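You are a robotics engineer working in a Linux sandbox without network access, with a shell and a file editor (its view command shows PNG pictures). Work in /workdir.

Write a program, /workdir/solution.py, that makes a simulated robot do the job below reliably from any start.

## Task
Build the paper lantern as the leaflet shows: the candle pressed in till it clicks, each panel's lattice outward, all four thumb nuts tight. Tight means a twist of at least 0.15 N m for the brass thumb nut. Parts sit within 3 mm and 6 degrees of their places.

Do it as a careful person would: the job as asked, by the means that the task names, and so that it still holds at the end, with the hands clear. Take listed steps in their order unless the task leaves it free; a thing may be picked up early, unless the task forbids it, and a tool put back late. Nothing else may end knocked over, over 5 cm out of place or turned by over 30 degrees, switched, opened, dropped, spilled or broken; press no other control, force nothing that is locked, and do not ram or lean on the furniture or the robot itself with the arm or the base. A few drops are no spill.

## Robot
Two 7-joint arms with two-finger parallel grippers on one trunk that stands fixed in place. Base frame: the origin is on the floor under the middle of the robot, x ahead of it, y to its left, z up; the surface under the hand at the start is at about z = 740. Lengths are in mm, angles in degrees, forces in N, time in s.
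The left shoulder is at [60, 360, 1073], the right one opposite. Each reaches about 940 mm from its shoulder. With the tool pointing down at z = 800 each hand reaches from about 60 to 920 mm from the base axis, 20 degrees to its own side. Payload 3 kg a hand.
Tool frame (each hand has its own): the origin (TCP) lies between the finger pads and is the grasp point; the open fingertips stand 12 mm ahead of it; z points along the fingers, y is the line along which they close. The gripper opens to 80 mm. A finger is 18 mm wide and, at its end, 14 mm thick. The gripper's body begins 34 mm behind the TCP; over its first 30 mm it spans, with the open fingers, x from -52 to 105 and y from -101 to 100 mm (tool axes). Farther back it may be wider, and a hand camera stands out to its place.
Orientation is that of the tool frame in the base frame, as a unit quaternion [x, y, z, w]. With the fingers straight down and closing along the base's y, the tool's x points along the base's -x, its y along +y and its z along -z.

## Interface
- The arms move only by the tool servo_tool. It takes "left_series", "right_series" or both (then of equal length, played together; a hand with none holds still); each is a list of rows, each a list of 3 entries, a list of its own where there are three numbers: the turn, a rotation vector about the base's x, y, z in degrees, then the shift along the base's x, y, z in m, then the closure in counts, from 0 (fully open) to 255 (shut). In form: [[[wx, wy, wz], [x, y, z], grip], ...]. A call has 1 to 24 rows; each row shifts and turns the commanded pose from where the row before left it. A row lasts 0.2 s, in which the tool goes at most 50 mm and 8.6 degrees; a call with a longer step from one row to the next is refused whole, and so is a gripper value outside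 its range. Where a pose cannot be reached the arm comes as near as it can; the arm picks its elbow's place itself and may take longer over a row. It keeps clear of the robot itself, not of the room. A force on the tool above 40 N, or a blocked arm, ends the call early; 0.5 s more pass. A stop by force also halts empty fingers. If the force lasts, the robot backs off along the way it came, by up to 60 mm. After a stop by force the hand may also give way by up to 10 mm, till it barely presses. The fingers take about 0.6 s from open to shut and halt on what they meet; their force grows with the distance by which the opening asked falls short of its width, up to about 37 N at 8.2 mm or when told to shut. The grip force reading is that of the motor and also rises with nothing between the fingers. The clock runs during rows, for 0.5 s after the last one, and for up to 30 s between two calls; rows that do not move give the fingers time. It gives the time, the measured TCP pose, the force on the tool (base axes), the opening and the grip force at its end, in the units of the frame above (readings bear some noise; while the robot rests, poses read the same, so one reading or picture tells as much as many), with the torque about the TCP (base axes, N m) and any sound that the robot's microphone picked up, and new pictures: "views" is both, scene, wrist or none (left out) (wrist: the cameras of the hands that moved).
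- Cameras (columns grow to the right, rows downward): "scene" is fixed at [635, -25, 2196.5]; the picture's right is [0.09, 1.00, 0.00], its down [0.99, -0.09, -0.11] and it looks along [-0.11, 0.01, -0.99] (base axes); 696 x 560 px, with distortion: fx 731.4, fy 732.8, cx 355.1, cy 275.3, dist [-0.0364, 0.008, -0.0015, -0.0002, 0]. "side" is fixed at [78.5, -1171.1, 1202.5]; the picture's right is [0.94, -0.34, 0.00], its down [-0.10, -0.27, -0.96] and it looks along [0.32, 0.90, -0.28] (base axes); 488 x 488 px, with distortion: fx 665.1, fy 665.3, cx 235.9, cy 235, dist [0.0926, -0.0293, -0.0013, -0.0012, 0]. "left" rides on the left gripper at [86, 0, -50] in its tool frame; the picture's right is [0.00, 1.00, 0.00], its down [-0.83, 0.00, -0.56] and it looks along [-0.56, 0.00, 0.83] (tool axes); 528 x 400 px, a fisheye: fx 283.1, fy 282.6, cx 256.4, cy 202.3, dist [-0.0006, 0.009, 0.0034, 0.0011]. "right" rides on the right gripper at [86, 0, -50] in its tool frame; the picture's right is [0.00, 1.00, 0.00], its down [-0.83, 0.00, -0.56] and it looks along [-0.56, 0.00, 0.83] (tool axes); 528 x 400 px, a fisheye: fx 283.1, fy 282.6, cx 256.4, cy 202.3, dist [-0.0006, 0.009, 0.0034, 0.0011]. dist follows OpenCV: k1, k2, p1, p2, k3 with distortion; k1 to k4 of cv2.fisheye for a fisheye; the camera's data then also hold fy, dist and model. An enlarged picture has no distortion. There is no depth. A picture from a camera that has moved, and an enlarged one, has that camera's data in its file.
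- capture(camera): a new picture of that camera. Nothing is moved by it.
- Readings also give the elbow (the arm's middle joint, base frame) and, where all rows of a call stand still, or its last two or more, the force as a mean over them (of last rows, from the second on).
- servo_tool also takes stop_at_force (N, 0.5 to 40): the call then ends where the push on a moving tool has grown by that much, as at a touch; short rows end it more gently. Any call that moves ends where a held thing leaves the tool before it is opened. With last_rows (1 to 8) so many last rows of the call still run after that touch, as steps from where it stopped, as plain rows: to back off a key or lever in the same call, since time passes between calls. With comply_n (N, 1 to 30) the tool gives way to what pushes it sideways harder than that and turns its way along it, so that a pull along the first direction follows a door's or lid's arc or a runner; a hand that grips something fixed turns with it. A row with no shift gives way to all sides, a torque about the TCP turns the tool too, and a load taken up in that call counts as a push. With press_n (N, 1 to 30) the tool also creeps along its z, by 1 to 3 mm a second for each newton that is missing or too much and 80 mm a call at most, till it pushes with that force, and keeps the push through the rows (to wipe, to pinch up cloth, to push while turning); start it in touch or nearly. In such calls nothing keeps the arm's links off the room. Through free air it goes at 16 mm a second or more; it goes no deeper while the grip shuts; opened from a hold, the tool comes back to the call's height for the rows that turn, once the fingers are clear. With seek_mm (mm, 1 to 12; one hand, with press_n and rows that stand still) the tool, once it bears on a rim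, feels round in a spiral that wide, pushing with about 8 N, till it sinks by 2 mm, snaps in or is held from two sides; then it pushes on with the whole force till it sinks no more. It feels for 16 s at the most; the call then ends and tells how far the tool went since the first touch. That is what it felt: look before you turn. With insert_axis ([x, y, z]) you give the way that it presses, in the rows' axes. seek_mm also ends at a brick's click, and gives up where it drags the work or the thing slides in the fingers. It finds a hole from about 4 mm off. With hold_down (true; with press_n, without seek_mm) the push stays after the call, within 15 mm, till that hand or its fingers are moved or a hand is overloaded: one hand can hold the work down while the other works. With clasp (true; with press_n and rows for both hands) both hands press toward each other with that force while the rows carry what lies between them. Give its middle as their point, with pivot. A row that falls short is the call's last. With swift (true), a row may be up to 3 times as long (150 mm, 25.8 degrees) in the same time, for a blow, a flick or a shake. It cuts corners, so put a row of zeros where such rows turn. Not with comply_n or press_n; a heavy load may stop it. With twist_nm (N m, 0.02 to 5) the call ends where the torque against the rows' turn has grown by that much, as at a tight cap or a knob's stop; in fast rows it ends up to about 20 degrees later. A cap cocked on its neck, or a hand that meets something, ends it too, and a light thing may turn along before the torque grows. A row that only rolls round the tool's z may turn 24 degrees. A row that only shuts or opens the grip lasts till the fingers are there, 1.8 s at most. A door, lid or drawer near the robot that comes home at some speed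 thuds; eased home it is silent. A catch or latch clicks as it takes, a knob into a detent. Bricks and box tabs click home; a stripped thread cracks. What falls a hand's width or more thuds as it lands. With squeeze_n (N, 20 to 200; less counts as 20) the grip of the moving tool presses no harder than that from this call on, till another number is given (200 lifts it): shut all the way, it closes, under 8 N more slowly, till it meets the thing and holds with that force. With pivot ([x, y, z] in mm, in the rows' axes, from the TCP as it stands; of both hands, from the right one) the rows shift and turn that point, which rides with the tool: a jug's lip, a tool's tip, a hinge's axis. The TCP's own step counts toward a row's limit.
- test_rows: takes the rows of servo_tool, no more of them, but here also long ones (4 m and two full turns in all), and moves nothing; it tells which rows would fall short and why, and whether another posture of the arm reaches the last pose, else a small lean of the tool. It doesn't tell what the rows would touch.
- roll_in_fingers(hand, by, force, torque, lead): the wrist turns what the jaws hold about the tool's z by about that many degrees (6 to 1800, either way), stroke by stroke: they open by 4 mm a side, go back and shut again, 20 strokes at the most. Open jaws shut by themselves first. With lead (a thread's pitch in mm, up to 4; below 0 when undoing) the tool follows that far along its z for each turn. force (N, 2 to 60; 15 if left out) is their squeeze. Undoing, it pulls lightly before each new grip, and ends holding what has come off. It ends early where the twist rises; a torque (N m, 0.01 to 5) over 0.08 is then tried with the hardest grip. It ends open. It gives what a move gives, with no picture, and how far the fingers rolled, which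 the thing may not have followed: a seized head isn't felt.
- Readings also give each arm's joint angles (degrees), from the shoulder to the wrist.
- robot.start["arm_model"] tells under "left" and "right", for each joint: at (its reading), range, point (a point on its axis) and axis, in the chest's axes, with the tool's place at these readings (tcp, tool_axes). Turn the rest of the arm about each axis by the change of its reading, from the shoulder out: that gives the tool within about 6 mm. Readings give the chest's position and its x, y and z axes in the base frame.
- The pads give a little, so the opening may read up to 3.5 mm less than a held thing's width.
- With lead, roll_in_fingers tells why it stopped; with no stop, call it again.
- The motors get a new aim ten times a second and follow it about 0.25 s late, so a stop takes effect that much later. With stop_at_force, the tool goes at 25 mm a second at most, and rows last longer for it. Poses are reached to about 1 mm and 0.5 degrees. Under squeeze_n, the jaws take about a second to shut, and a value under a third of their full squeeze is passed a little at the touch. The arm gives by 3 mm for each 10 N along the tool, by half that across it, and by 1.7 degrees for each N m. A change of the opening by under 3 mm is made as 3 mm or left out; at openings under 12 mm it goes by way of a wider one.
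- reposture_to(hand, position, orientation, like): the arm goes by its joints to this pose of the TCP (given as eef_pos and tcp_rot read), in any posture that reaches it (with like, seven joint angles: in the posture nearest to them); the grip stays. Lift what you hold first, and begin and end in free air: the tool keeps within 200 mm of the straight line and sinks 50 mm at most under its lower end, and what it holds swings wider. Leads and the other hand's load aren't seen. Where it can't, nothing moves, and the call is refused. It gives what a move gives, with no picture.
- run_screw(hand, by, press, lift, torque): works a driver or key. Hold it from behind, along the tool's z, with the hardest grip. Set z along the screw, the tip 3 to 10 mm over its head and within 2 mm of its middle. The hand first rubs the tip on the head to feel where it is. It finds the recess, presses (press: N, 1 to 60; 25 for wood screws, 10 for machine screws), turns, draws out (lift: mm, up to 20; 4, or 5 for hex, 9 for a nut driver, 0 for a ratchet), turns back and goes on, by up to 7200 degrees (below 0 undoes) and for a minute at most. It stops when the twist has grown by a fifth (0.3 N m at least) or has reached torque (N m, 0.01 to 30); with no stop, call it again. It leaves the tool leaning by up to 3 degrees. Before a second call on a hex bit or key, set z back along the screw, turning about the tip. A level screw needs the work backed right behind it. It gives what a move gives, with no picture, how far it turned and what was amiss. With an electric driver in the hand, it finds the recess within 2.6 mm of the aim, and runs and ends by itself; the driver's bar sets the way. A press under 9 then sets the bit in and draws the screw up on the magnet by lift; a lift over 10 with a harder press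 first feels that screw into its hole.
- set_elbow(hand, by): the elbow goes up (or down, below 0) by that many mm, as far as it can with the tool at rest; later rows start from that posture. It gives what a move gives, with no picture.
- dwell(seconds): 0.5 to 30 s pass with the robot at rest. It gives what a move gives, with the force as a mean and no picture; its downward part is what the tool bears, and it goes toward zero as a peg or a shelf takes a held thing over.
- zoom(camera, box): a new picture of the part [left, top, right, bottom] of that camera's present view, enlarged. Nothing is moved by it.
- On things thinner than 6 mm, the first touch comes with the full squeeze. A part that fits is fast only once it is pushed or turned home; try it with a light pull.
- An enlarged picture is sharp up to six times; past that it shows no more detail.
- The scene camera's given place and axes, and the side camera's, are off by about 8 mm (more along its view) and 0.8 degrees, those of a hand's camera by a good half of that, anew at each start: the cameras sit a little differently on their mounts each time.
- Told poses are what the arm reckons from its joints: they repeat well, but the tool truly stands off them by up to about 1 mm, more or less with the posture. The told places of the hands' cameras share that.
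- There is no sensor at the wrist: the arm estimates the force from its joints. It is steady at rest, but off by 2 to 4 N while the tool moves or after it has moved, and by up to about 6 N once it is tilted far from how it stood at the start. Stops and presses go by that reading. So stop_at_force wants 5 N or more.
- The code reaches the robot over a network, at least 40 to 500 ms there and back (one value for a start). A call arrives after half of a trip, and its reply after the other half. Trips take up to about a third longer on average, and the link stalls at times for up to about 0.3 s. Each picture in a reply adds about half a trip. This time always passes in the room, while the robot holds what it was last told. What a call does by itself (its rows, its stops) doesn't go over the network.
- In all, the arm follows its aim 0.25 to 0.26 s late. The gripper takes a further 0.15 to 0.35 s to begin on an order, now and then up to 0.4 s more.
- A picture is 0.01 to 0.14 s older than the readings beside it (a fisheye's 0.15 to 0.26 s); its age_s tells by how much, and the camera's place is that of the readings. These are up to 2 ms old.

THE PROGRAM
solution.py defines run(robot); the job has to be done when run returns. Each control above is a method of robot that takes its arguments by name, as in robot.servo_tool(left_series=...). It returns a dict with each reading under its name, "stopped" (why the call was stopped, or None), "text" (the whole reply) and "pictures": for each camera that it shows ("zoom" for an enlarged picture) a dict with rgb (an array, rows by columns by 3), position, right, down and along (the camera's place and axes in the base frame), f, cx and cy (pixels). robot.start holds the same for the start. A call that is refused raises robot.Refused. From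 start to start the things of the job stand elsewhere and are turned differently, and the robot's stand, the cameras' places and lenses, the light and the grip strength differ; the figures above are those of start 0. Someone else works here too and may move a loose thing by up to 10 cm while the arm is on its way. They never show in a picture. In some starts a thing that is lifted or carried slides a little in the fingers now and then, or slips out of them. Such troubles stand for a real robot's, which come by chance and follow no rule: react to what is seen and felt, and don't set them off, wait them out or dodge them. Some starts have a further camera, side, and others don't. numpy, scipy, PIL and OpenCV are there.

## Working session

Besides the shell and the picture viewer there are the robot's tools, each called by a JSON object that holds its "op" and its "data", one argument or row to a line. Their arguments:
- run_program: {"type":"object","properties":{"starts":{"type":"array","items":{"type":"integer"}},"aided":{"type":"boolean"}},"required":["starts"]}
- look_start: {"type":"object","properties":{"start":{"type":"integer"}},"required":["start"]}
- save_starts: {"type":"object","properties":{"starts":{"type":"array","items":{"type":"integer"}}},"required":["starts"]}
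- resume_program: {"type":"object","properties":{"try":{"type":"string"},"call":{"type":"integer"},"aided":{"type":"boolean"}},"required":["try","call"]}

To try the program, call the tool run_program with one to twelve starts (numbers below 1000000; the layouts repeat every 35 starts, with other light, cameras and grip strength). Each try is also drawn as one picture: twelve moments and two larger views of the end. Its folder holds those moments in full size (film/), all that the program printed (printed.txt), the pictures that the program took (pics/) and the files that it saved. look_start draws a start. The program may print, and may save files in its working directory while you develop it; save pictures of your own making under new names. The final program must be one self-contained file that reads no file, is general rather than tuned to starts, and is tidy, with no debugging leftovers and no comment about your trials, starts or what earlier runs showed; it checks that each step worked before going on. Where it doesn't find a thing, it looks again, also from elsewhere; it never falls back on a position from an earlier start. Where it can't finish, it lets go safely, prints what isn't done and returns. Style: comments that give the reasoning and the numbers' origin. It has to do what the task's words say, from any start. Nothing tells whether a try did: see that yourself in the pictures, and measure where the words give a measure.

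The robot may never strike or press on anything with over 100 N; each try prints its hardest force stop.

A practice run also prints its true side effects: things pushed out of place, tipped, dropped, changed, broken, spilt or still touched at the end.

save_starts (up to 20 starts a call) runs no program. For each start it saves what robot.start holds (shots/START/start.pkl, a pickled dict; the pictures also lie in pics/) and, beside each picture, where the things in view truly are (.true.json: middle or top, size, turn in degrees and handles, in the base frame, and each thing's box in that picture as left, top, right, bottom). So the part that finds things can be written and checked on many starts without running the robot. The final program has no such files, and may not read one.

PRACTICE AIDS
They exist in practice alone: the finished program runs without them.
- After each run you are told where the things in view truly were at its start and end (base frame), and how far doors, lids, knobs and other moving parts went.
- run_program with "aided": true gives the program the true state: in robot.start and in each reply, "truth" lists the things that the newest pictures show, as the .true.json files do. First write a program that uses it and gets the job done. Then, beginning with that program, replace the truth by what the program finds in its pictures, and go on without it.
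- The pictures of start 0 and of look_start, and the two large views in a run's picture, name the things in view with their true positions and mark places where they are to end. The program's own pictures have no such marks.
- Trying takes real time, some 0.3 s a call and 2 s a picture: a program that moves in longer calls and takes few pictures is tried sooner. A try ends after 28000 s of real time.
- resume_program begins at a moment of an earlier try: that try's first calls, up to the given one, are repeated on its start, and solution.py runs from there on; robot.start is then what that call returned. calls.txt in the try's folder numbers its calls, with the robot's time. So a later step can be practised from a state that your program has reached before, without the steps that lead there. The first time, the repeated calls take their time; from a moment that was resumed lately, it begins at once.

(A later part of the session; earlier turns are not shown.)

View /workdir/view/scene_0.png

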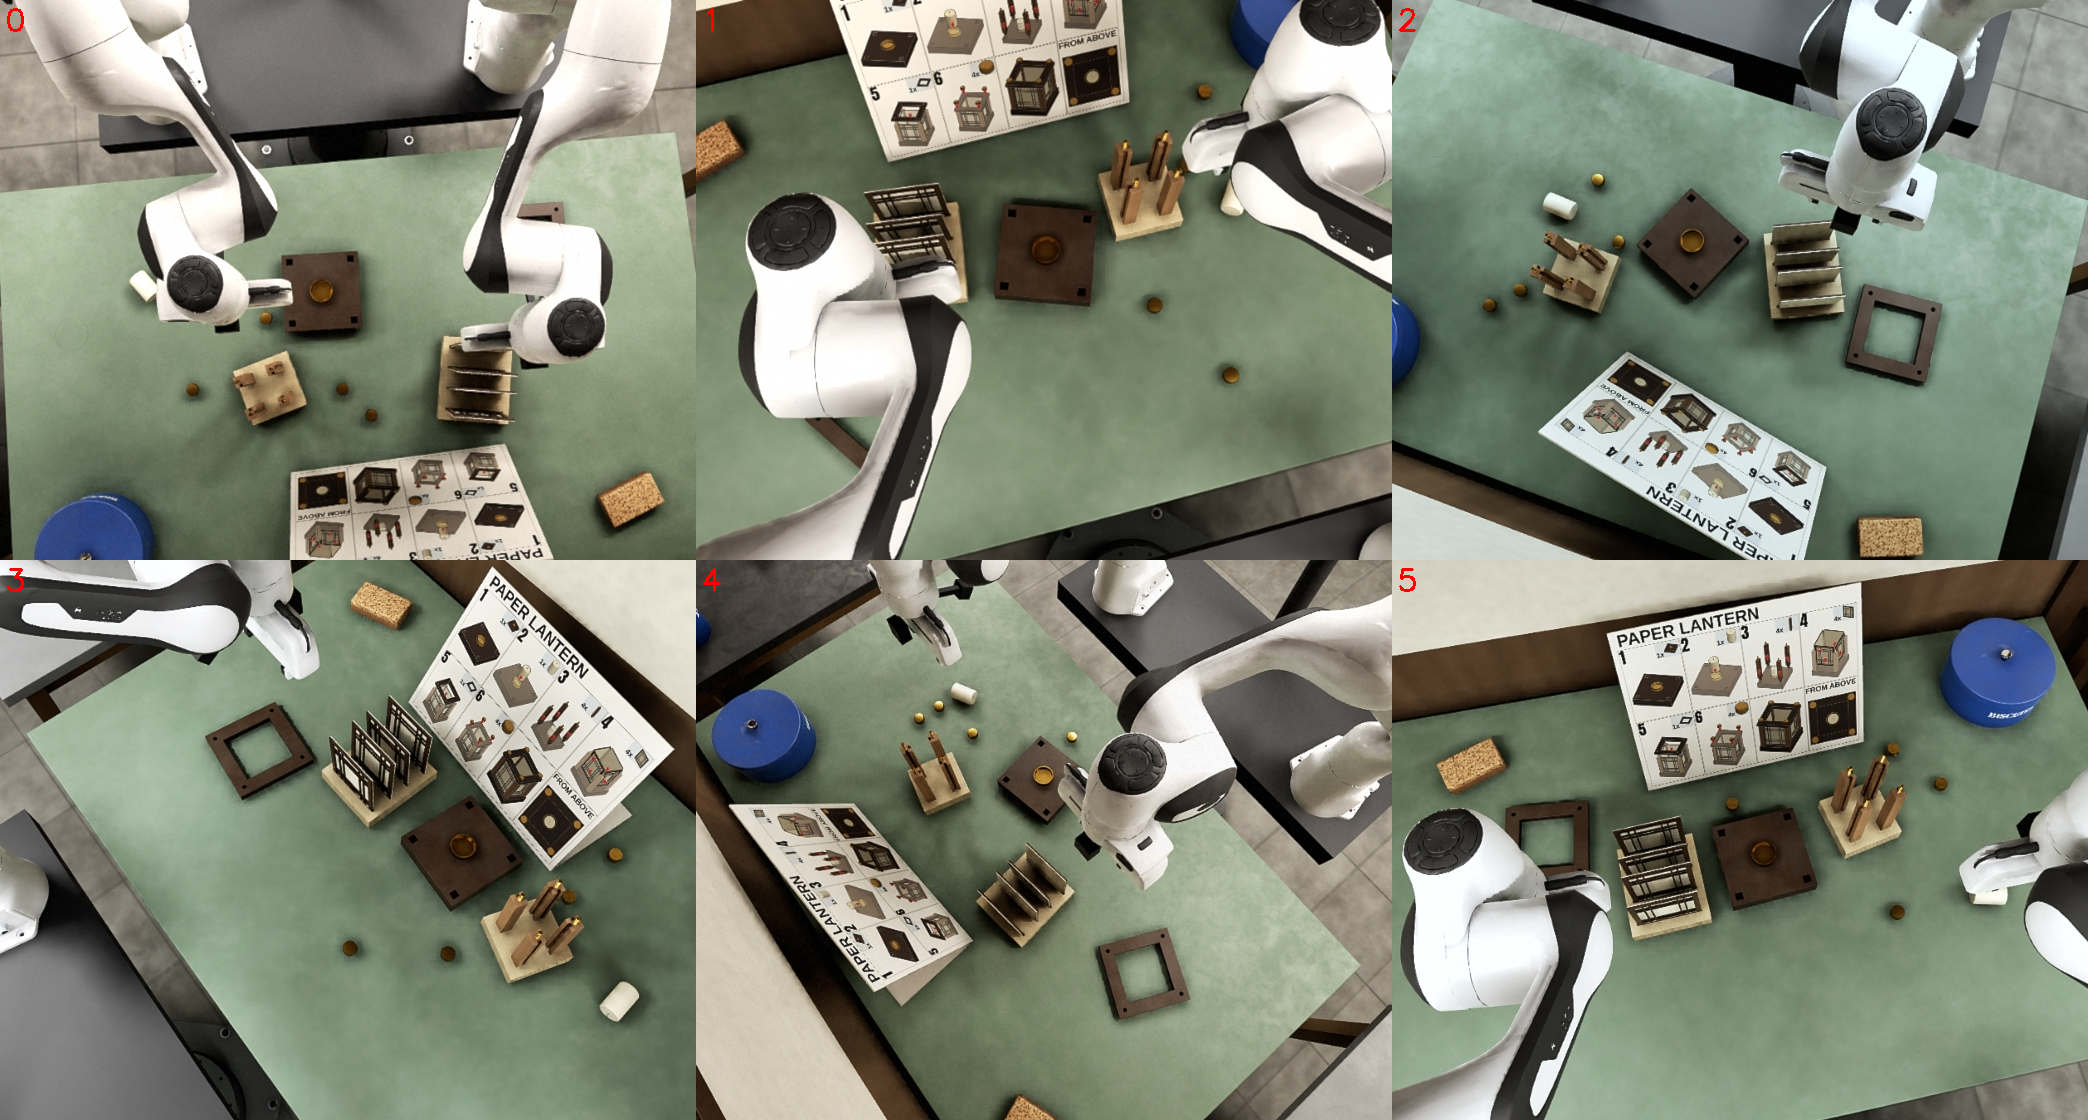

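```bash
cd /workdir; cat > truth.py <<'E'
import json,glob,pickle,numpy as np
def things(i):
    out=[]
    for f in glob.glob(f'/workdir/shots/{i}/pics/*.true.json'):
        for t in json.load(open(f))['things']:
            if not any(o['name']==t['name'] and o['centre']==t['centre'] for o in out): out.append(t)
    return out
E
python3 -c "
from truth import *
for i in range(40):
    T=things(i); s=pickle.load(open(f'shots/{i}/start.pkl','rb'))
    print(i,list(s['pictures']),s['left_eef_pos'],s['right_eef_pos'],s['pictures']['scene']['position'],s['pictures']['scene']['f'],s['chest position'], s['chest axes'][0])
    f=lambda n:[(int(t['centre'][0]),int(t['centre'][1]),int(t['centre'][2]),int(t['yaw']),t['tilt']) for t in T if t['name']==n]
    print('  base',f('lantern base'),'top',f('lantern top frame'),'cand',f('candle'),'stand',f('panel stand'))
    print('  nuts',[x[:2] for x in f('brass thumb nut')],'posts',[(x[0],x[1],x[3]) for x in f('lantern post')], 'pan',[x[3] for x in f('paper panel')], set(t['name'] for t in T)-{'lantern base','lantern top frame','candle','panel stand','brass thumb nut','lantern post','paper panel'})
print(set((t['name'],tuple(t['size'])) for i in range(40) for t in things(i)))
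"

```

```text
0 ['scene', 'right', 'left', 'side'] [627.2, 243.6, 1050.9] [530.1, -206.4, 1023.7] [ 635.   -25.  2196.5] 731.4 [-0.0, 0.0, 1073.0] [1.0, -0.0004, 0.0]
  base [(503, -68, 760, 88, 0)] top [(440, 354, 747, -92, 0)] cand [(461, -413, 758, -143, 90)] stand [(703, 214, 753, -100, 0)]
  nuts [(752, 6), (545, -182), (671, -336), (697, -45)] posts [(644, -164, 16), (660, -221, -74), (718, -205, 106), (701, -147, -164)] pan [-100, -100, -100, -100] set()
1 ['scene', 'right', 'left', 'side'] [532.5, 248.0, 1044.6] [619.4, -239.1, 1027.7] [ 311.    83.1 1849.3] 726.0 [0.1, 0.1, 1073.1] [1.0, -0.0004, 0.0]
  base [(646, 28, 760, 161, 0)] top [(470, 338, 747, 127, 0)] cand [(667, -292, 758, 145, 90)] stand []
  nuts [(741, -234), (526, -115), (863, -302), (393, -197)] posts [(670, -110, 0), (670, -170, -90), (730, -170, 90), (730, -110, 180)] pan [-96, -96, -96, -96] {'post stand'}
2 ['scene', 'right', 'left', 'side'] [514.7, 273.3, 1068.7] [393.0, -615.0, 994.8] [ 796.   219.1 1924.9] 637.9 [-0.0, 0.1, 1073.0] [1.0, -0.0004, 0.0]
  base [(575, 37, 760, 66, 0)] top [(613, 446, 747, -176, 0)] cand [(588, -229, 758, 86, 90)] stand [(562, 251, 753, -66, 0)]
  nuts [(808, -286), (763, -242), (616, -100), (515, -181)] posts [(670, -110, 0), (670, -170, -90), (730, -170, 90), (730, -110, 180)] pan [-66, -66, -66, -66] set()
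3 ['scene', 'right', 'left', 'side'] [585.7, 243.2, 1096.0] [364.9, -648.7, 1015.1] [ 280.1 -337.7 1879.4] 702.7 [0.2, 0.1, 1073.0] [1.0, 0.0, 0.0]
  base [(717, -70, 760, -6, 0)] top [(567, 322, 747, 172, 0)] cand [(738, -418, 758, 5, 90)] stand [(705, 137, 753, -90, 0)]
  nuts [(921, -241), (462, -82), (804, -245), (581, -190)] posts [(677, -214, -19), (658, -270, -109), (714, -290, 71), (734, -234, 161)] pan [-90, -90, -90, -90] set()
4 ['scene', 'right', 'left', 'side'] [626.0, 191.1, 1051.2] [625.8, -311.8, 1033.0] [ 831.   312.6 1807.3] 498.7 [-0.1, 0.1, 1073.0] [1.0, -0.0004, 0.0]
  base [(557, -55, 760, -169, 0)] top [(661, 407, 747, 66, 0)] cand [(569, -352, 758, 116, 90)] stand []
  nuts [(634, -365), (613, -255), (436, -101), (691, -368)] posts [(727, -161, -13), (713, -219, -103), (771, -233, 77), (785, -175, 167)] pan [-83, -83, -83, -83] {'post stand'}
5 ['scene', 'right', 'left', 'side'] [604.7, 315.4, 1010.0] [527.4, -296.6, 1064.4] [ 351.7   92.  1811. ] 635.9 [-0.2, -0.1, 1073.1] [1.0, 0.0, 0.0]
  base [(723, -10, 760, -176, 0)] top [(830, 365, 747, 85, 0)] cand [(582, -377, 758, 77, 90)] stand [(708, 170, 753, -88, 0)]
  nuts [(838, 24), (804, -364), (891, -297), (584, -215)] posts [(728, -172, 11), (740, -230, -79), (799, -218, 101), (787, -160, -169)] pan [-88, -88, -88, -88] set()
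6 ['scene', 'right', 'left', 'side'] [527.6, 353.9, 1070.9] [577.4, -230.3, 1071.7] [ 362.9  366.5 1875.4] 593.9 [-0.2, 0.1, 1072.8] [1.0, -0.0004, 0.0]
  base [(441, -12, 760, 9, 0)] top [(681, 456, 747, -142, 0)] cand [(723, -322, 758, 91, 90)] stand [(680, 198, 753, -86, 0)]
  nuts [(674, -297), (725, -205), (563, -332), (662, -217)] posts [(718, -28, -7), (711, -87, -97), (771, -94, 83), (778, -34, 173)] pan [-86, -86, -86, -86] set()
7 ['scene', 'right', 'left', 'side'] [532.6, 328.1, 1049.4] [500.0, -204.6, 1096.4] [ 941.     5.4 1841.1] 601.5 [0.1, -0.0, 1073.2] [1.0, -0.0004, 0.0]
  base [(556, 25, 760, 178, 0)] top [(607, 487, 747, -6, 0)] cand [(435, -145, 758, -175, 90)] stand [(639, 263, 753, -115, 0)]
  nuts [(557, -295), (649, -284), (592, -118), (836, -341)] posts [(749, -110, 25), (774, -164, -65), (828, -139, 115), (803, -85, -155)] pan [-115, -115, -115, -115] set()
8 ['scene', 'right', 'left', 'side'] [301.8, 703.6, 1009.7] [548.9, -91.2, 1003.2] [ 359.4   48.5 1928.3] 623.3 [-0.1, 0.0, 1073.0] [1.0, -0.0004, 0.0]
  base [(752, 145, 760, -164, 0)] top [(702, 559, 747, -85, 0)] cand [(583, 2, 758, -18, 90)] stand []
  nuts [(747, -308), (609, -255), (802, -76), (829, -144)] posts [(675, 9, -8), (666, -50, -98), (726, -59, 82), (734, 1, 172)] pan [-99, -99, -99, -99] {'post stand'}
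9 ['scene', 'right', 'left', 'side'] [480.1, 281.2, 1001.5] [629.4, -154.4, 1038.8] [ 213.6  412.3 2130. ] 702.2 [0.0, -0.1, 1072.9] [1.0, 0.0, 0.0]
  base [(636, 112, 760, -85, 0)] top [(522, 535, 747, 13, 0)] cand [(530, -149, 758, 158, 90)] stand [(614, 295, 753, -78, 0)]
  nuts [(802, -212), (571, -270), (882, -149), (774, 98)] posts [(673, -68, -22), (651, -123, -112), (706, -146, 68), (729, -90, 158)] pan [-78, -78, -78, -78] set()
10 ['scene', 'right', 'left', 'side'] [530.4, 301.0, 1082.2] [531.7, -184.8, 1018.5] [ 843.8  -27.9 1847.5] 612.0 [-0.0, 0.1, 1073.0] [1.0, -0.0004, 0.0]
  base [(728, 43, 760, 178, 0)] top [(589, 454, 747, -22, 0)] cand [(568, 74, 758, 0, 90)] stand []
  nuts [(680, -392), (764, -264), (617, -295), (501, -203)] posts [(660, -104, 10), (670, -163, -80), (729, -153, 100), (719, -94, -170)] pan [-107, -107, -107, -107] {'post stand'}
11 ['scene', 'right', 'left', 'side'] [538.0, 282.3, 1030.9] [573.2, -299.6, 993.9] [ 214.6   21.6 1774.5] 578.4 [-0.1, -0.2, 1072.9] [1.0, -0.0004, 0.0]
  base [(438, -72, 760, 158, 0)] top [(452, 293, 747, -6, 0)] cand [(520, -373, 758, 168, 90)] stand []
  nuts [(602, -294), (612, -169), (589, -370), (822, -296)] posts [(734, -108, -19), (714, -165, -109), (771, -184, 71), (791, -127, 161)] pan [-125, -125, -125, -125] {'post stand'}
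12 ['scene', 'right', 'left', 'side'] [522.8, 171.4, 991.3] [553.3, -263.7, 1088.0] [ 812.   -58.3 1823.5] 658.4 [0.1, -0.0, 1073.1] [1.0, -0.0004, 0.0]
  base [(672, -76, 760, -93, 0)] top [(550, 327, 747, 36, 0)] cand [(714, -381, 758, 174, 90)] stand [(612, 111, 753, -109, 0)]
  nuts [(638, -382), (682, -444), (594, -221), (544, -268)] posts [(724, -249, -3), (722, -309, -93), (782, -311, 87), (784, -252, 177)] pan [-109, -109, -109, -109] set()
13 ['scene', 'right', 'left', 'side'] [538.1, 164.0, 1087.5] [464.5, -302.1, 1057.4] [ 445.5 -286.7 1827.8] 474.9 [-0.1, -0.1, 1073.0] [1.0, -0.0004, 0.0]
  base [(570, -122, 760, -5, 0)] top [(615, 252, 747, 90, 0)] cand [(769, -407, 758, 99, 90)] stand [(623, 74, 753, -81, 0)]
  nuts [(697, -199), (839, -220), (596, -264), (612, -553)] posts [(687, -270, 3), (690, -330, -87), (750, -327, 93), (747, -267, -177)] pan [-81, -81, -81, -81] set()
14 ['scene', 'right', 'left', 'side'] [636.7, 283.9, 1098.0] [387.0, -623.3, 1020.2] [ 378.1 -208.  1959.8] 723.5 [-0.0, 0.1, 1073.1] [1.0, -0.0004, 0.0]
  base [(741, 58, 760, 0, 0)] top [(785, 412, 747, 115, 0)] cand [(651, -112, 758, 109, 90)] stand [(774, 224, 753, -86, 0)]
  nuts [(634, -391), (821, -254), (623, -42), (863, -98)] posts [(720, -110, 0), (720, -170, -90), (780, -170, 90), (780, -110, 180)] pan [-86, -86, -86, -86] set()
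15 ['scene', 'right', 'left', 'side'] [560.1, 159.7, 1083.3] [568.3, -278.5, 1049.7] [ 872.1  -20.5 1875.4] 651.2 [-0.1, 0.0, 1073.0] [1.0, -0.0004, 0.0]
  base [(630, -56, 760, -94, 0)] top [(531, 372, 747, 45, 0)] cand [(507, -396, 758, -2, 90)] stand [(589, 143, 753, -79, 0)]
  nuts [(756, -362), (863, -410), (588, -187), (539, -313)] posts [(673, -208, 23), (697, -263, -67), (752, -239, 113), (728, -184, -157)] pan [-79, -79, -79, -79] set()
16 ['scene', 'right', 'left', 'side'] [557.5, 325.9, 1052.1] [562.9, -109.0, 1095.9] [ 819.6  160.9 1820.6] 605.1 [0.2, -0.1, 1073.0] [1.0, -0.0004, 0.0]
  base [(811, 35, 760, 99, 0)] top [(688, 484, 747, 91, 0)] cand [(689, 48, 758, 90, 90)] stand [(664, 253, 753, -68, 0)]
  nuts [(486, -177), (606, -96), (629, 59), (921, -165)] posts [(754, -114, 6), (761, -174, -84), (820, -167, 96), (814, -108, -174)] pan [-68, -68, -68, -68] set()
17 ['scene', 'right', 'left', 'side'] [518.1, 243.2, 1077.0] [661.7, -128.1, 1064.7] [ 962.1  234.5 1831. ] 633.2 [-0.0, 0.2, 1073.4] [1.0, 0.0, 0.0]
  base [(684, 74, 760, -92, 0)] top [(681, 504, 747, 40, 0)] cand [(738, -315, 758, 5, 90)] stand []
  nuts [(492, 77), (768, -227), (552, 85), (532, -109)] posts [(601, -69, 10), (611, -128, -80), (670, -118, 100), (660, -59, -170)] pan [-79, -79, -79, -79] {'post stand'}
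18 ['scene', 'right', 'left', 'side'] [449.1, 304.0, 1094.1] [433.4, -551.6, 1033.6] [ 385.1   33.3 2015.5] 701.0 [0.0, -0.0, 1073.2] [1.0, -0.0004, 0.0]
  base [(712, 142, 760, -86, 0)] top [(632, 618, 747, 117, 0)] cand [(903, -153, 758, 52, 90)] stand [(685, 368, 753, -112, 0)]
  nuts [(532, 70), (533, -35), (653, -60), (834, -150)] posts [(728, -30, 4), (732, -90, -86), (792, -86, 94), (788, -26, -176)] pan [-112, -112, -112, -112] set()
19 ['scene', 'right', 'left', 'side'] [513.8, 259.7, 1081.6] [379.5, -632.3, 991.7] [ 426.7  150.8 1956.3] 585.9 [-0.1, -0.1, 1072.9] [1.0, -0.0004, 0.0]
  base [(775, 4, 760, -170, 0)] top [(578, 433, 747, 98, 0)] cand [(579, -358, 758, -38, 90)] stand [(716, 217, 753, -86, 0)]
  nuts [(698, -158), (752, -270), (505, 93), (552, -239)] posts [(760, -135, -2), (758, -195, -92), (818, -197, 88), (820, -137, 178)] pan [-86, -86, -86, -86] set()
20 ['scene', 'right', 'left', 'side'] [576.3, 117.4, 1065.5] [563.4, -320.8, 1022.6] [ 938.4 -162.5 1801.6] 568.3 [0.1, 0.1, 1073.1] [1.0, 0.0, 0.0]
  base [(535, -127, 760, -49, 0)] top [(662, 293, 747, -147, 0)] cand [(691, -364, 758, 108, 90)] stand [(788, 72, 753, -70, 0)]
  nuts [(883, -394), (487, -335), (722, -266), (831, -277)] posts [(769, -129, -10), (759, -188, -100), (818, -199, 80), (828, -140, 170)] pan [-70, -70, -70, -70] set()
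21 ['scene', 'right', 'left', 'side'] [477.9, 228.3, 1024.7] [587.3, -243.9, 1015.3] [ 714.3  104.6 1871.5] 613.7 [-0.0, 0.0, 1073.0] [1.0, -0.0004, 0.0]
  base [(553, 6, 760, 5, 0)] top [(668, 401, 747, 145, 0)] cand [(746, -244, 758, -170, 90)] stand []
  nuts [(639, -172), (672, -377), (487, -332), (545, -108)] posts [(712, -58, 22), (734, -114, -68), (790, -91, 112), (767, -36, -158)] pan [-98, -98, -98, -98] {'post stand'}
22 ['scene', 'right', 'left', 'side'] [582.5, 286.8, 1045.4] [537.5, -185.9, 1097.0] [ 898.3  211.4 1826. ] 595.6 [-0.0, -0.1, 1072.9] [1.0, -0.0004, 0.0]
  base [(526, 4, 760, 76, 0)] top [(583, 440, 747, 95, 0)] cand [(668, -3, 758, -123, 90)] stand [(571, 220, 753, -76, 0)]
  nuts [(809, -347), (471, -203), (527, -263), (693, -268)] posts [(663, -131, 11), (675, -190, -79), (734, -178, 101), (722, -119, -169)] pan [-76, -76, -76, -76] set()
23 ['scene', 'right', 'left', 'side'] [488.4, 252.7, 1060.4] [643.7, -185.9, 1048.9] [ 344.4  210.9 1759.3] 604.0 [-0.2, 0.1, 1073.0] [1.0, 0.0, 0.0]
  base [(748, 47, 760, 102, 0)] top [(657, 459, 747, -84, 0)] cand [(553, -116, 758, -24, 90)] stand []
  nuts [(553, -177), (663, -154), (512, -11), (738, -267)] posts [(763, -118, 14), (777, -176, -76), (836, -162, 104), (822, -104, -166)] pan [-75, -75, -75, -75] {'post stand'}
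24 ['scene', 'right', 'left', 'side'] [596.9, 253.6, 1065.8] [609.2, -175.3, 1072.9] [ 624.3  362.5 1825.6] 538.1 [-0.0, -0.1, 1072.9] [1.0, -0.0004, 0.0]
  base [(520, -20, 760, -155, 0)] top [(705, 346, 747, 30, 0)] cand [(621, -273, 758, -13, 90)] stand []
  nuts [(430, -338), (495, -159), (686, -265), (672, -392)] posts [(708, -141, -1), (707, -201, -91), (767, -202, 89), (768, -142, 179)] pan [-88, -88, -88, -88] {'post stand'}
25 ['scene', 'right', 'left', 'side'] [513.4, 195.4, 1053.4] [557.4, -264.9, 1084.0] [ 498.3  262.3 1800. ] 529.1 [-0.1, -0.0, 1072.9] [1.0, 0.0, 0.0]
  base [(714, -30, 760, 92, 0)] top [(783, 381, 747, 90, 0)] cand [(840, -101, 758, -167, 90)] stand [(697, 184, 753, -59, 0)]
  nuts [(545, -256), (661, -382), (787, -362), (510, -93)] posts [(786, -188, 6), (792, -248, -84), (852, -242, 96), (846, -182, -174)] pan [-59, -59, -59, -59] set()
26 ['scene', 'right', 'left', 'side'] [471.0, 228.8, 1052.7] [549.2, -216.5, 1063.8] [ 879.5  224.6 1829.7] 638.9 [0.0, 0.1, 1072.9] [1.0, 0.0, 0.0]
  base [(713, -16, 760, 101, 0)] top [(687, 430, 747, -172, 0)] cand [(701, -333, 758, -97, 90)] stand []
  nuts [(494, -228), (574, -383), (746, -134), (477, -52)] posts [(590, -170, -18), (571, -226, -108), (628, -245, 72), (647, -188, 162)] pan [-63, -63, -63, -63] {'post stand'}
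27 ['scene', 'right', 'left', 'side'] [500.2, 338.5, 1080.2] [412.8, -588.2, 1057.1] [ 414.9 -339.8 1940.3] 731.4 [0.3, 0.2, 1073.0] [1.0, 0.0, 0.0]
  base [(775, 94, 760, 66, 0)] top [(714, 502, 747, -148, 0)] cand [(606, 242, 758, 74, 90)] stand [(775, 286, 753, -87, 0)]
  nuts [(630, -79), (581, -79), (715, -194), (604, 67)] posts [(763, -54, 6), (769, -114, -84), (829, -108, 96), (823, -48, -174)] pan [-87, -87, -87, -87] set()
28 ['scene', 'right', 'left', 'side'] [487.1, 294.2, 1075.4] [586.9, -176.8, 1066.7] [ 900.4  169.7 1868.4] 601.8 [0.1, 0.1, 1073.0] [1.0, -0.0004, 0.0]
  base [(617, -43, 760, -14, 0)] top [(751, 424, 747, -174, 0)] cand [(659, -254, 758, 143, 90)] stand []
  nuts [(885, -249), (888, -67), (523, -444), (701, -332)] posts [(757, -161, 6), (764, -220, -84), (823, -214, 96), (817, -155, -174)] pan [-52, -52, -52, -52] {'post stand'}
29 ['scene', 'right', 'left', 'side'] [523.6, 400.8, 1079.0] [639.6, -165.9, 1044.1] [ 714.6  223.8 1896.9] 569.9 [0.2, 0.1, 1073.0] [1.0, 0.0, 0.0]
  base [(660, 140, 760, -90, 0)] top [(627, 582, 747, -161, 0)] cand [(504, 207, 758, -158, 90)] stand []
  nuts [(571, -298), (728, -251), (774, 88), (534, 73)] posts [(686, -38, -34), (652, -87, -124), (701, -121, 56), (735, -72, 146)] pan [-88, -88, -88, -88] {'post stand'}
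30 ['scene', 'right', 'left', 'side'] [524.5, 298.3, 1036.0] [671.8, -190.5, 1041.3] [ 186.4   70.6 1765.3] 538.0 [-0.1, 0.0, 1072.9] [1.0, -0.0004, 0.0]
  base [(556, 15, 760, -92, 0)] top [(408, 315, 747, -118, 0)] cand [(635, -373, 758, 155, 90)] stand []
  nuts [(531, -107), (638, -188), (708, 51), (673, -66)] posts [(711, -138, 6), (717, -198, -84), (777, -192, 96), (771, -132, -174)] pan [-81, -81, -81, -81] {'post stand'}
31 ['scene', 'right', 'left', 'side'] [455.3, 286.7, 1070.2] [640.6, -111.1, 1029.0] [ 447.4  237.8 1861.1] 690.5 [0.2, 0.1, 1073.2] [1.0, -0.0004, 0.0]
  base [(791, 99, 760, 12, 0)] top [(837, 529, 747, -77, 0)] cand [(832, -196, 758, -2, 90)] stand []
  nuts [(522, 20), (640, 124), (743, -180), (923, -251)] posts [(792, -45, -2), (790, -105, -92), (850, -108, 88), (852, -48, 178)] pan [-86, -86, -86, -86] {'post stand'}
32 ['scene', 'right', 'left', 'side'] [633.4, 205.6, 1059.3] [347.8, -665.8, 1034.3] [ 334.7 -204.5 1918.1] 640.9 [0.0, -0.2, 1073.1] [1.0, -0.0004, 0.0]
  base [(790, -55, 760, 5, 0)] top [(576, 286, 747, -94, 0)] cand [(488, -101, 758, -104, 90)] stand [(779, 124, 753, -86, 0)]
  nuts [(863, -339), (810, -330), (789, -465), (674, -389)] posts [(679, -201, 6), (685, -260, -84), (745, -254, 96), (739, -194, -174)] pan [-86, -86, -86, -86] set()
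33 ['scene', 'right', 'left', 'side'] [545.9, 137.3, 1001.2] [597.0, -252.4, 1045.8] [ 430.8   72.7 1849.1] 612.5 [-0.1, 0.0, 1072.9] [1.0, -0.0004, 0.0]
  base [(575, -106, 760, -86, 0)] top [(741, 329, 747, 15, 0)] cand [(754, -110, 758, -68, 90)] stand [(643, 97, 753, -66, 0)]
  nuts [(605, -250), (860, -311), (584, -313), (815, -374)] posts [(710, -230, 12), (723, -288, -78), (782, -275, 102), (769, -217, -168)] pan [-66, -66, -66, -66] set()
34 ['scene', 'right', 'left', 'side'] [449.5, 333.5, 1036.4] [420.2, -575.6, 1078.4] [ 452.2   70.6 2026.7] 651.0 [-0.0, 0.1, 1073.0] [1.0, 0.0, 0.0]
  base [(538, 82, 760, 167, 0)] top [(695, 572, 747, -109, 0)] cand [(854, 303, 758, -127, 90)] stand [(653, 342, 753, -95, 0)]
  nuts [(655, -149), (706, -133), (843, 126), (675, 46)] posts [(825, -36, -12), (813, -95, -102), (871, -107, 78), (884, -48, 168)] pan [-95, -95, -95, -95] set()
35 ['scene', 'right', 'left', 'side'] [521.5, 273.4, 1047.2] [572.4, -266.5, 1087.7] [ 344.5  102.7 1829.8] 711.3 [-0.1, -0.1, 1073.1] [1.0, -0.0004, 0.0]
  base [(503, -68, 760, 88, 0)] top [(440, 354, 747, -92, 0)] cand [(461, -413, 758, -143, 90)] stand [(703, 214, 753, -100, 0)]
  nuts [(752, 6), (545, -182), (671, -336), (697, -45)] posts [(644, -164, 16), (660, -221, -74), (718, -205, 106), (701, -147, -164)] pan [-100, -100, -100, -100] set()
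36 ['scene', 'right', 'left', 'side'] [562.3, 336.7, 1002.6] [659.3, -175.0, 1067.1] [ 162.8   91.  1797.6] 616.5 [0.1, 0.1, 1072.9] [1.0, -0.0004, 0.0]
  base [(646, 28, 760, 161, 0)] top [(470, 338, 747, 127, 0)] cand [(667, -292, 758, 145, 90)] stand [(693, 223, 753, -96, 0)]
  nuts [(741, -234), (526, -115), (863, -302), (393, -197)] posts [(670, -110, 0), (670, -170, -90), (730, -170, 90), (730, -110, 180)] pan [-96, -96, -96, -96] set()
37 ['scene', 'right', 'left', 'side'] [470.7, 281.2, 1027.7] [636.8, -201.0, 1039.1] [ 659.   174.4 1852.2] 578.7 [0.0, 0.1, 1073.0] [1.0, 0.0, 0.0]
  base [(575, 37, 760, 66, 0)] top [(613, 446, 747, -176, 0)] cand [(588, -229, 758, 86, 90)] stand [(562, 251, 753, -66, 0)]
  nuts [(809, -286), (763, -242), (616, -99), (515, -181)] posts [(670, -110, 0), (670, -170, -90), (730, -170, 90), (730, -110, -180)] pan [-66, -66, -66, -66] set()
38 ['scene', 'right', 'left', 'side'] [459.3, 725.4, 999.1] [452.8, -247.8, 1084.3] [ 340.4  144.  1938.1] 619.7 [0.0, -0.1, 1073.2] [1.0, -0.0004, 0.0]
  base [(717, -70, 760, -6, 0)] top [(567, 322, 747, 172, 0)] cand [(738, -418, 758, 5, 90)] stand []
  nuts [(921, -242), (462, -82), (804, -245), (581, -190)] posts [(677, -214, -19), (657, -271, -109), (714, -290, 71), (734, -234, 161)] pan [-90, -90, -90, -90] {'post stand'}
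39 ['scene', 'right', 'left', 'side'] [626.6, 242.7, 1043.6] [584.4, -205.5, 1085.5] [ 771.4  -91.  1842.3] 575.0 [-0.1, 0.1, 1073.0] [1.0, -0.0004, 0.0]
  base [(557, -55, 760, -169, 0)] top [(661, 407, 747, 66, 0)] cand [(569, -352, 758, 116, 90)] stand [(755, 134, 753, -83, 0)]
  nuts [(634, -365), (613, -255), (436, -101), (691, -368)] posts [(727, -161, -13), (713, -219, -103), (771, -233, 77), (785, -175, 167)] pan [-83, -83, -83, -83] set()
{('brass thumb nut', (24.0, 24.0, 17.0)), ('lantern base', (150.0, 150.0, 41.0)), ('lantern top frame', (150.0, 150.0, 14.0)), ('panel stand', (135.0, 160.0, 26.0)), ('candle', (36.0, 36.0, 55.0)), ('paper panel', (109.0, 4.0, 129.0)), ('lantern post', (20.0, 20.0, 170.0)), ('post stand', (110.0, 110.0, 28.0))}
```

{"op": "look_start", "data": {
  "start": 5
}}

```text
time_s: 0.0
left_eef_pos: [604.7, 315.4, 1010.0]
left_tcp_rot: [-0.001, 1.0, -0.001, 0.0]
left_ft_force: [0.0, 0.0, 0.0]
left_ft_torque: [0.0, 0.0, 0.0]
left_opening: 79.9
left_finger_force: 0.0
left_joint angles: [4.8, 3.7, -0.1, 123.4, 0.1, 52.9, 4.7]
left_elbow: [161.9, 352.0, 1383.0]
right_eef_pos: [527.4, -296.6, 1064.4]
right_tcp_rot: [0.0, 1.0, 0.0, 0.0]
right_ft_force: [0.0, 0.0, 0.0]
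right_ft_torque: [0.0, 0.0, 0.0]
right_opening: 79.9
right_finger_force: 0.0
right_joint angles: [3.2, -12.5, 4.4, 133.6, 1.1, 58.9, 6.9]
right_elbow: [71.1, -353.0, 1399.1]
chest position: [-0.2, -0.1, 1073.1]
chest axes: [[1.0, 0.0, 0.0], [0.0, 1.0, 0.0], [0.0, 0.0, 1.0]]
pictures: runs/003_start5/pics/000_scene.png, runs/003_start5/pics/000_right.png, runs/003_start5/pics/000_left.png, runs/003_start5/pics/000_side.png
```

```bash
cd /workdir; cat > lib0.py <<'E'
import numpy as np, cv2, pickle
from scipy.spatial.transform import Rotation as Rot
def down(yaw, tilt=0):
    R = Rot.from_euler('z', yaw, degrees=True) * Rot.from_euler('y', tilt, degrees=True) * Rot.from_quat([0,1,0,0])
    return R
class A:
    def __init__(s, robot):
        s.r=robot; s.last=robot.start; s.grip={'left':0,'right':0}; s.n=0
    def pose(s,h): return np.array(s.last[h+'_eef_pos']), Rot.from_quat(s.last[h+'_tcp_rot'])
    def go(s,h,p,R=None,step=45,**kw):
        p0,R0=s.pose(h)
        if R is None: R=R0
        d=np.array(p,float)-p0; w=np.degrees((R*R0.inv()).as_rotvec())
        n=int(max(1,np.ceil(np.linalg.norm(d)/step),np.ceil(np.linalg.norm(w)/8)))
        rows=[[list(w/n),list(d/n/1000),s.grip[h]]]*n
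        while rows:
            s.last=s.r.servo_tool(**{h+'_series':rows[:24]},**kw); rows=rows[24:]
            if s.last['stopped']: print('STOP',s.last['stopped']); break
        return s.last
    def snap(s,cam,name,box=None):
        r=s.r.capture(camera=cam) if box is None else s.r.zoom(camera=cam,box=box)
        p=list(r['pictures'].values())[0]
        cv2.imwrite(name+'.png',p['rgb'][:,:,::-1]); pickle.dump(p,open(name+'.pkl','wb'))
        return r
E
cat lib0.py > solution.py; cat >> solution.py <<'E'
def run(robot):
    a=A(robot)
    print(robot.start['truth'])
    a.go('left',[450,550,1100]); a.go('right',[450,-550,1100])
    r=a.snap('scene','sc')
    print(r['text']); print(r.keys())
    r=a.snap('scene','leaf',[200,10,490,240])
    print(r['text']); print({k:v for k,v in r['pictures']['zoom'].items() if k!='rgb'}, r['pictures']['zoom']['rgb'].shape)
    a.snap('scene','zbase',[310,240,435,355])
    a.snap('scene','zposts',[415,185,525,305])
    a.snap('scene','zpan',[210,250,330,385])
    a.snap('scene','ztop',[105,230,215,325])
    a.go('left',[780,100,1060],down(0,-20))
    a.snap('left','leaf2')
    a.snap('left','leaf3',[100,100,420,340])
    a.go('left',[450,550,1100],down(0))
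    a.go('right',[690,-10,900],down(0))
    a.snap('right','base1')
    a.snap('right','base2',[130,60,400,270])
    a.go('right',[690,-10,1000],down(0))
    a.go('right',[720,-190,980],down(0))
    a.snap('right','post1')
    a.snap('right','post2',[130,100,400,310])
    a.go('right',[600,-190,900],down(0,-20))
    a.snap('right','post3')
    a.go('right',[560,-377,830],down(0))
    a.snap('right','cand1')
    a.snap('right','cand2',[180,100,340,240])
    a.go('right',[570,-215,800],down(0))
    a.snap('right','nut1')
    a.snap('right','nut2',[200,120,320,240])
    a.go('right',[450,-550,1100],down(0))
    a.go('left',[560,170,900],down(0))
    a.snap('left','pan1')
    a.go('left',[560,170,1000],down(0))
    a.go('left',[690,170,950],down(0))
    a.snap('left','pan2')
    a.go('left',[800,365,950],down(0))
    a.go('left',[800,365,860],down(0))
    a.snap('left','top1')
E
```

```text
(no output)
```

{"op": "run_program", "data": {
  "starts": [5],
  "aided": true
}}

```text
start 5: the program ran to its end; ended at 52 s after 36 calls; force stops 0; side effects: none; picture: runs/004_start5/film.png
truly, at the start (base frame, mm): lantern base middle [723.0, -10.0, 760.0], turned -176.0 degrees; lantern post middle [728.0, -172.0, 835.0], turned 11.0 degrees; paper panel middle [646.0, 167.0, 812.0], turned -88.0 degrees; lantern post middle [740.0, -230.0, 835.0], turned -79.0 degrees; paper panel middle [690.0, 169.0, 812.0], turned -88.0 degrees; lantern post middle [799.0, -218.0, 835.0], turned 101.0 degrees; paper panel middle [726.0, 170.0, 812.0], turned -88.0 degrees; lantern post middle [787.0, -160.0, 835.0], turned -169.0 degrees; paper panel middle [770.0, 172.0, 812.0], turned -88.0 degrees; lantern top frame middle [830.0, 365.0, 747.0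], turned 85.0 degrees; candle middle [582.0, -377.0, 758.0], turned 77.0 degrees; brass thumb nut middle [838.0, 24.0, 748.0], turned 150.0 degrees; brass thumb nut middle [804.0, -364.0, 748.0], turned -28.0 degrees; brass thumb nut middle [891.0, -297.0, 748.0], turned -92.0 degrees; brass thumb nut middle [584.0, -215.0, 748.0], turned 148.0 degrees; panel stand middle [708.0, 170.0, 753.0], turned -88.0 degrees
truly, at the end (base frame, mm): lantern base middle [723.0, -10.0, 760.0], turned -176.0 degrees; lantern post middle [728.0, -172.0, 835.0], turned 11.0 degrees; paper panel middle [646.0, 167.0, 812.0], turned -88.0 degrees; lantern post middle [740.0, -230.0, 835.0], turned -79.0 degrees; paper panel middle [690.0, 169.0, 812.0], turned -88.0 degrees; lantern post middle [799.0, -218.0, 835.0], turned 101.0 degrees; paper panel middle [726.0, 170.0, 812.0], turned -88.0 degrees; lantern post middle [787.0, -160.0, 835.0], turned -169.0 degrees; paper panel middle [770.0, 172.0, 812.0], turned -88.0 degrees; lantern top frame middle [830.0, 365.0, 747.0], turned 85.0 degrees; candle middle [582.0, -377.0, 758.0], turned 77.0 degrees; brass thumb nut middle [838.0, 24.0, 748.0], turned 150.0 degrees; brass thumb nut middle [804.0, -364.0, 748.0], turned -28.0 degrees; brass thumb nut middle [891.0, -297.0, 748.0], turned -92.0 degrees; brass thumb nut middle [584.0, -215.0, 748.0], turned 148.0 degrees; panel stand middle [708.0, 170.0, 753.0], turned -88.0 degrees
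n post', 'centre': [728.0, -172.0, 835.0], 'size': [20.0, 20.0, 170.0], 'yaw': 11.0, 'tilt': 0, 'foot_top_z': [750.0, 920.0]}, {'name': 'paper panel', 'centre': [646.0, 167.0, 812.0], 'size': [109.0, 4.0, 129.0], 'yaw': -88.0, 'tilt': 2, 'foot_top_z': [748.0, 877.0]}, {'name': 'lantern post', 'centre': [740.0, -230.0, 835.0], 'size': [20.0, 20.0, 170.0], 'yaw': -79.0, 'tilt': 0, 'foot_top_z': [750.0, 920.0]}, {'name': 'paper panel', 'centre': [690.0, 169.0, 812.0], 'size': [109.0, 4.0, 129.0], 'yaw': -88.0, 'tilt': 2, 'foot_top_z': [748.0, 877.0]}, {'name': 'lantern post', 'centre': [799.0, -218.0, 835.0], 'size': [20.0, 20.0, 170.0], 'yaw': 101.0, 'tilt': 0, 'foot_top_z': [750.0, 920.0]}, {'name': 'paper panel', 'centre': [726.0, 170.0, 812.0], 'size': [109.0, 4.0, 129.0], 'yaw': -88.0, 'tilt': 2, 'foot_top_z': [748.0, 877.0]}, {'name': 'lantern post', 'centre': [787.0, -160.0, 835.0], 'size': [20.0, 20.0, 170.0], 'yaw': -169.0, 'tilt': 0, 'foot_top_z': [750.0, 920.0]}, {'name': 'paper panel', 'centre': [770.0, 172.0, 812.0], 'size': [109.0, 4.0, 129.0], 'yaw': -88.0, 'tilt': 2, 'foot_top_z': [748.0, 877.0]}, {'name': 'lantern top frame', 'centre': [830.0, 365.0, 747.0], 'size': [150.0, 150.0, 14.0], 'yaw': 85.0, 'tilt': 0, 'foot_top_z': [740.0, 754.0]}, {'name': 'candle', 'centre': [582.0, -377.0, 758.0], 'size': [36.0, 36.0, 55.0], 'yaw': 77.0, 'tilt': 90, 'foot_top_z': [740.0, 776.0]}, {'name': 'brass thumb nut', 'centre': [838.0, 24.0, 748.0], 'size': [24.0, 24.0, 17.0], 'yaw': 150.0, 'tilt': 0, 'foot_top_z': [740.0, 757.0]}, {'name': 'brass thumb nut', 'centre': [804.0, -364.0, 748.0], 'size': [24.0, 24.0, 17.0], 'yaw': -28.0, 'tilt': 0, 'foot_top_z': [740.0, 757.0]}, {'name': 'brass thumb nut', 'centre': [891.0, -297.0, 748.0], 'size': [24.0, 24.0, 17.0], 'yaw': -92.0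, 'tilt': 0, 'foot_top_z': [740.0, 757.0]}, {'name': 'brass thumb nut', 'centre': [584.0, -215.0, 748.0], 'size': [24.0, 24.0, 17.0], 'yaw': 148.0, 'tilt': 0, 'foot_top_z': [740.0, 757.0]}, {'name': 'panel stand', 'centre': [708.0, 170.0, 753.0], 'size': [135.0, 160.0, 26.0], 'yaw': -88.0, 'tilt': 0, 'foot_top_z': [740.0, 766.0]}]
taken
dict_keys(['stopped', 'text', 'taken', 'truth', 'pictures'])
2.38 times; it has an f, cx and cy of its own
{'position': array([ 351.7,   92. , 1811. ]), 'right': array([-0.1971, -0.9804,  0.    ]), 'down': array([-0.9096,  0.1828, -0.3731]), 'along': array([ 0.3658, -0.0735, -0.9278]), 'f': 1515.7, 'cx': 372.1, 'cy': 640.3, 'age_s': 0.117} (562, 696, 3)
```

```bash
cd /workdir; ls -R runs/004_start5 | head -100; cat runs/004_start5/calls.txt | head -20
```

```text
runs/004_start5:
base1.pkl
base1.png
base2.pkl
base2.png
calls.txt
cand1.pkl
cand1.png
cand2.pkl
cand2.png
film
film.png
leaf.pkl
leaf.png
leaf2.pkl
leaf2.png
leaf3.pkl
leaf3.png
nut1.pkl
nut1.png
nut2.pkl
nut2.png
pan1.pkl
pan1.png
pan2.pkl
pan2.png
pics
post1.pkl
post1.png
post2.pkl
post2.png
post3.pkl
post3.png
printed.txt
sc.pkl
sc.png
solution.py
top1.pkl
top1.png
zbase.pkl
zbase.png
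zpan.pkl
zpan.png
zposts.pkl
zposts.png
ztop.pkl
ztop.png

runs/004_start5/film:
00_0s.png
01_5s.png
02_13s.png
03_18s.png
04_23s.png
05_28s.png
06_28s.png
07_33s.png
08_39s.png
09_46s.png
10_51s.png
11_52s.png

runs/004_start5/pics:
000_left.json
000_left.png
000_right.json
000_right.png
000_scene.json
000_scene.png
000_side.json
000_side.png
003_scene.json
003_scene.png
004_zoom.json
004_zoom.png
005_zoom.json
005_zoom.png
006_zoom.json
006_zoom.png
007_zoom.json
007_zoom.png
008_zoom.json
008_zoom.png
011_left.json
011_left.png
012_zoom.json
012_zoom.png
016_right.json
016_right.png
017_zoom.json
017_zoom.png
021_right.json
021_right.png
022_zoom.json
022_zoom.png
025_right.json
025_right.png
027_right.json
027_right.png
028_zoom.json
1 2.2 s servo_tool
2 5.0 s servo_tool
3 5.3 s capture
4 5.9 s zoom
5 6.4 s zoom
6 7.0 s zoom
7 7.5 s zoom
8 8.1 s zoom
9 12.5 s servo_tool
10 12.9 s capture
11 13.4 s zoom
12 17.8 s servo_tool
13 22.2 s servo_tool
14 22.6 s capture
15 23.1 s zoom
16 25.5 s servo_tool
17 27.4 s servo_tool
18 27.7 s capture
19 28.3 s zoom
20 30.1 s servo_tool
```

View /workdir/runs/004_start5/film.png

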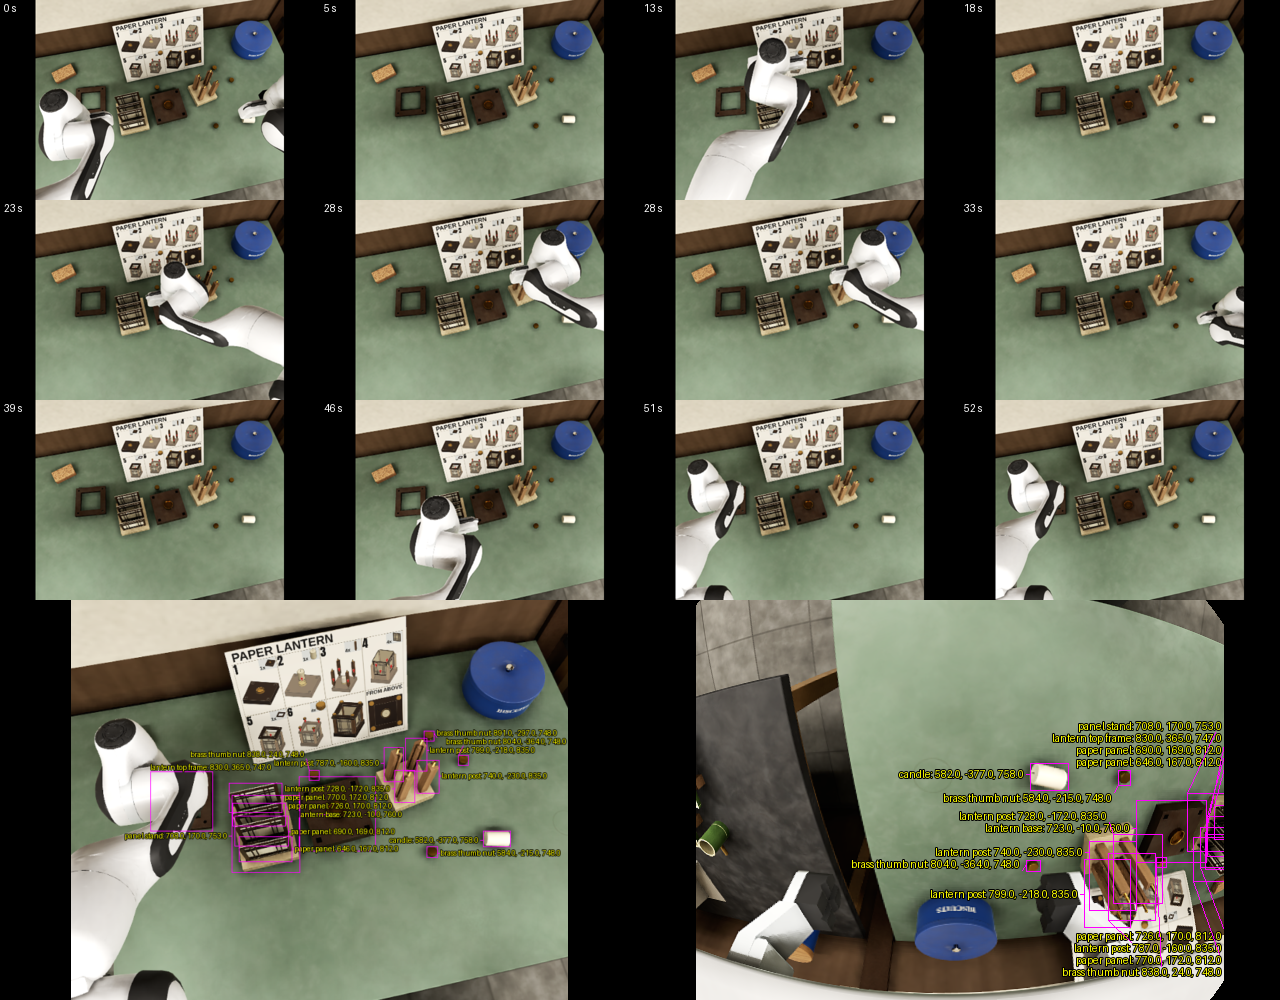

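View /workdir/runs/004_start5/leaf.png

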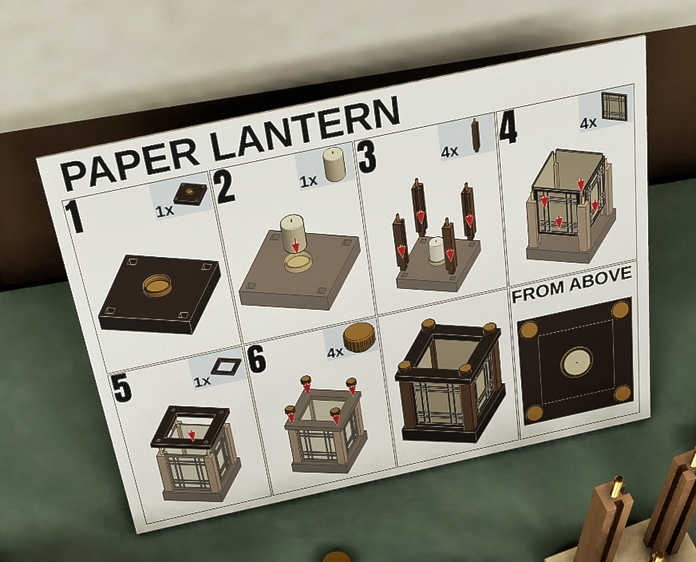

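```bash
cd /workdir; cat > mont.py <<'E'
import sys,cv2,numpy as np
def mont(files,out,cols=3,h=480):
    ims=[]
    for f in files:
        im=cv2.imread(f) if isinstance(f,str) else f
        s=h/im.shape[0]; im=cv2.resize(im,None,fx=s,fy=s,interpolation=cv2.INTER_CUBIC if s>1 else cv2.INTER_AREA)
        if isinstance(f,str): cv2.putText(im,f.split('/')[-1][:-4],(4,16),0,0.5,(0,0,255),1)
        ims.append(im)
    w=max(i.shape[1] for i in ims)
    ims=[np.pad(i,((0,h-i.shape[0]),(0,w-i.shape[1]),(0,0))) for i in ims]
    while len(ims)%cols: ims.append(np.zeros_like(ims[0]))
    cv2.imwrite(out,np.vstack([np.hstack(ims[k:k+cols]) for k in range(0,len(ims),cols)]))
if __name__=='__main__':
    mont(sys.argv[4:],sys.argv[1],int(sys.argv[2]),int(sys.argv[3]))
E
cd runs/004_start5; python3 ../../mont.py ../../view/a.png 3 480 leaf2.png leaf3.png base1.png base2.png post1.png post2.png post3.png cand1.png cand2.png;  python3 ../../mont.py ../../view/b.png 3 480 nut1.png nut2.png pan1.png pan2.png top1.png zbase.png zposts.png zpan.png ztop.png
```

```text
(no output)
```

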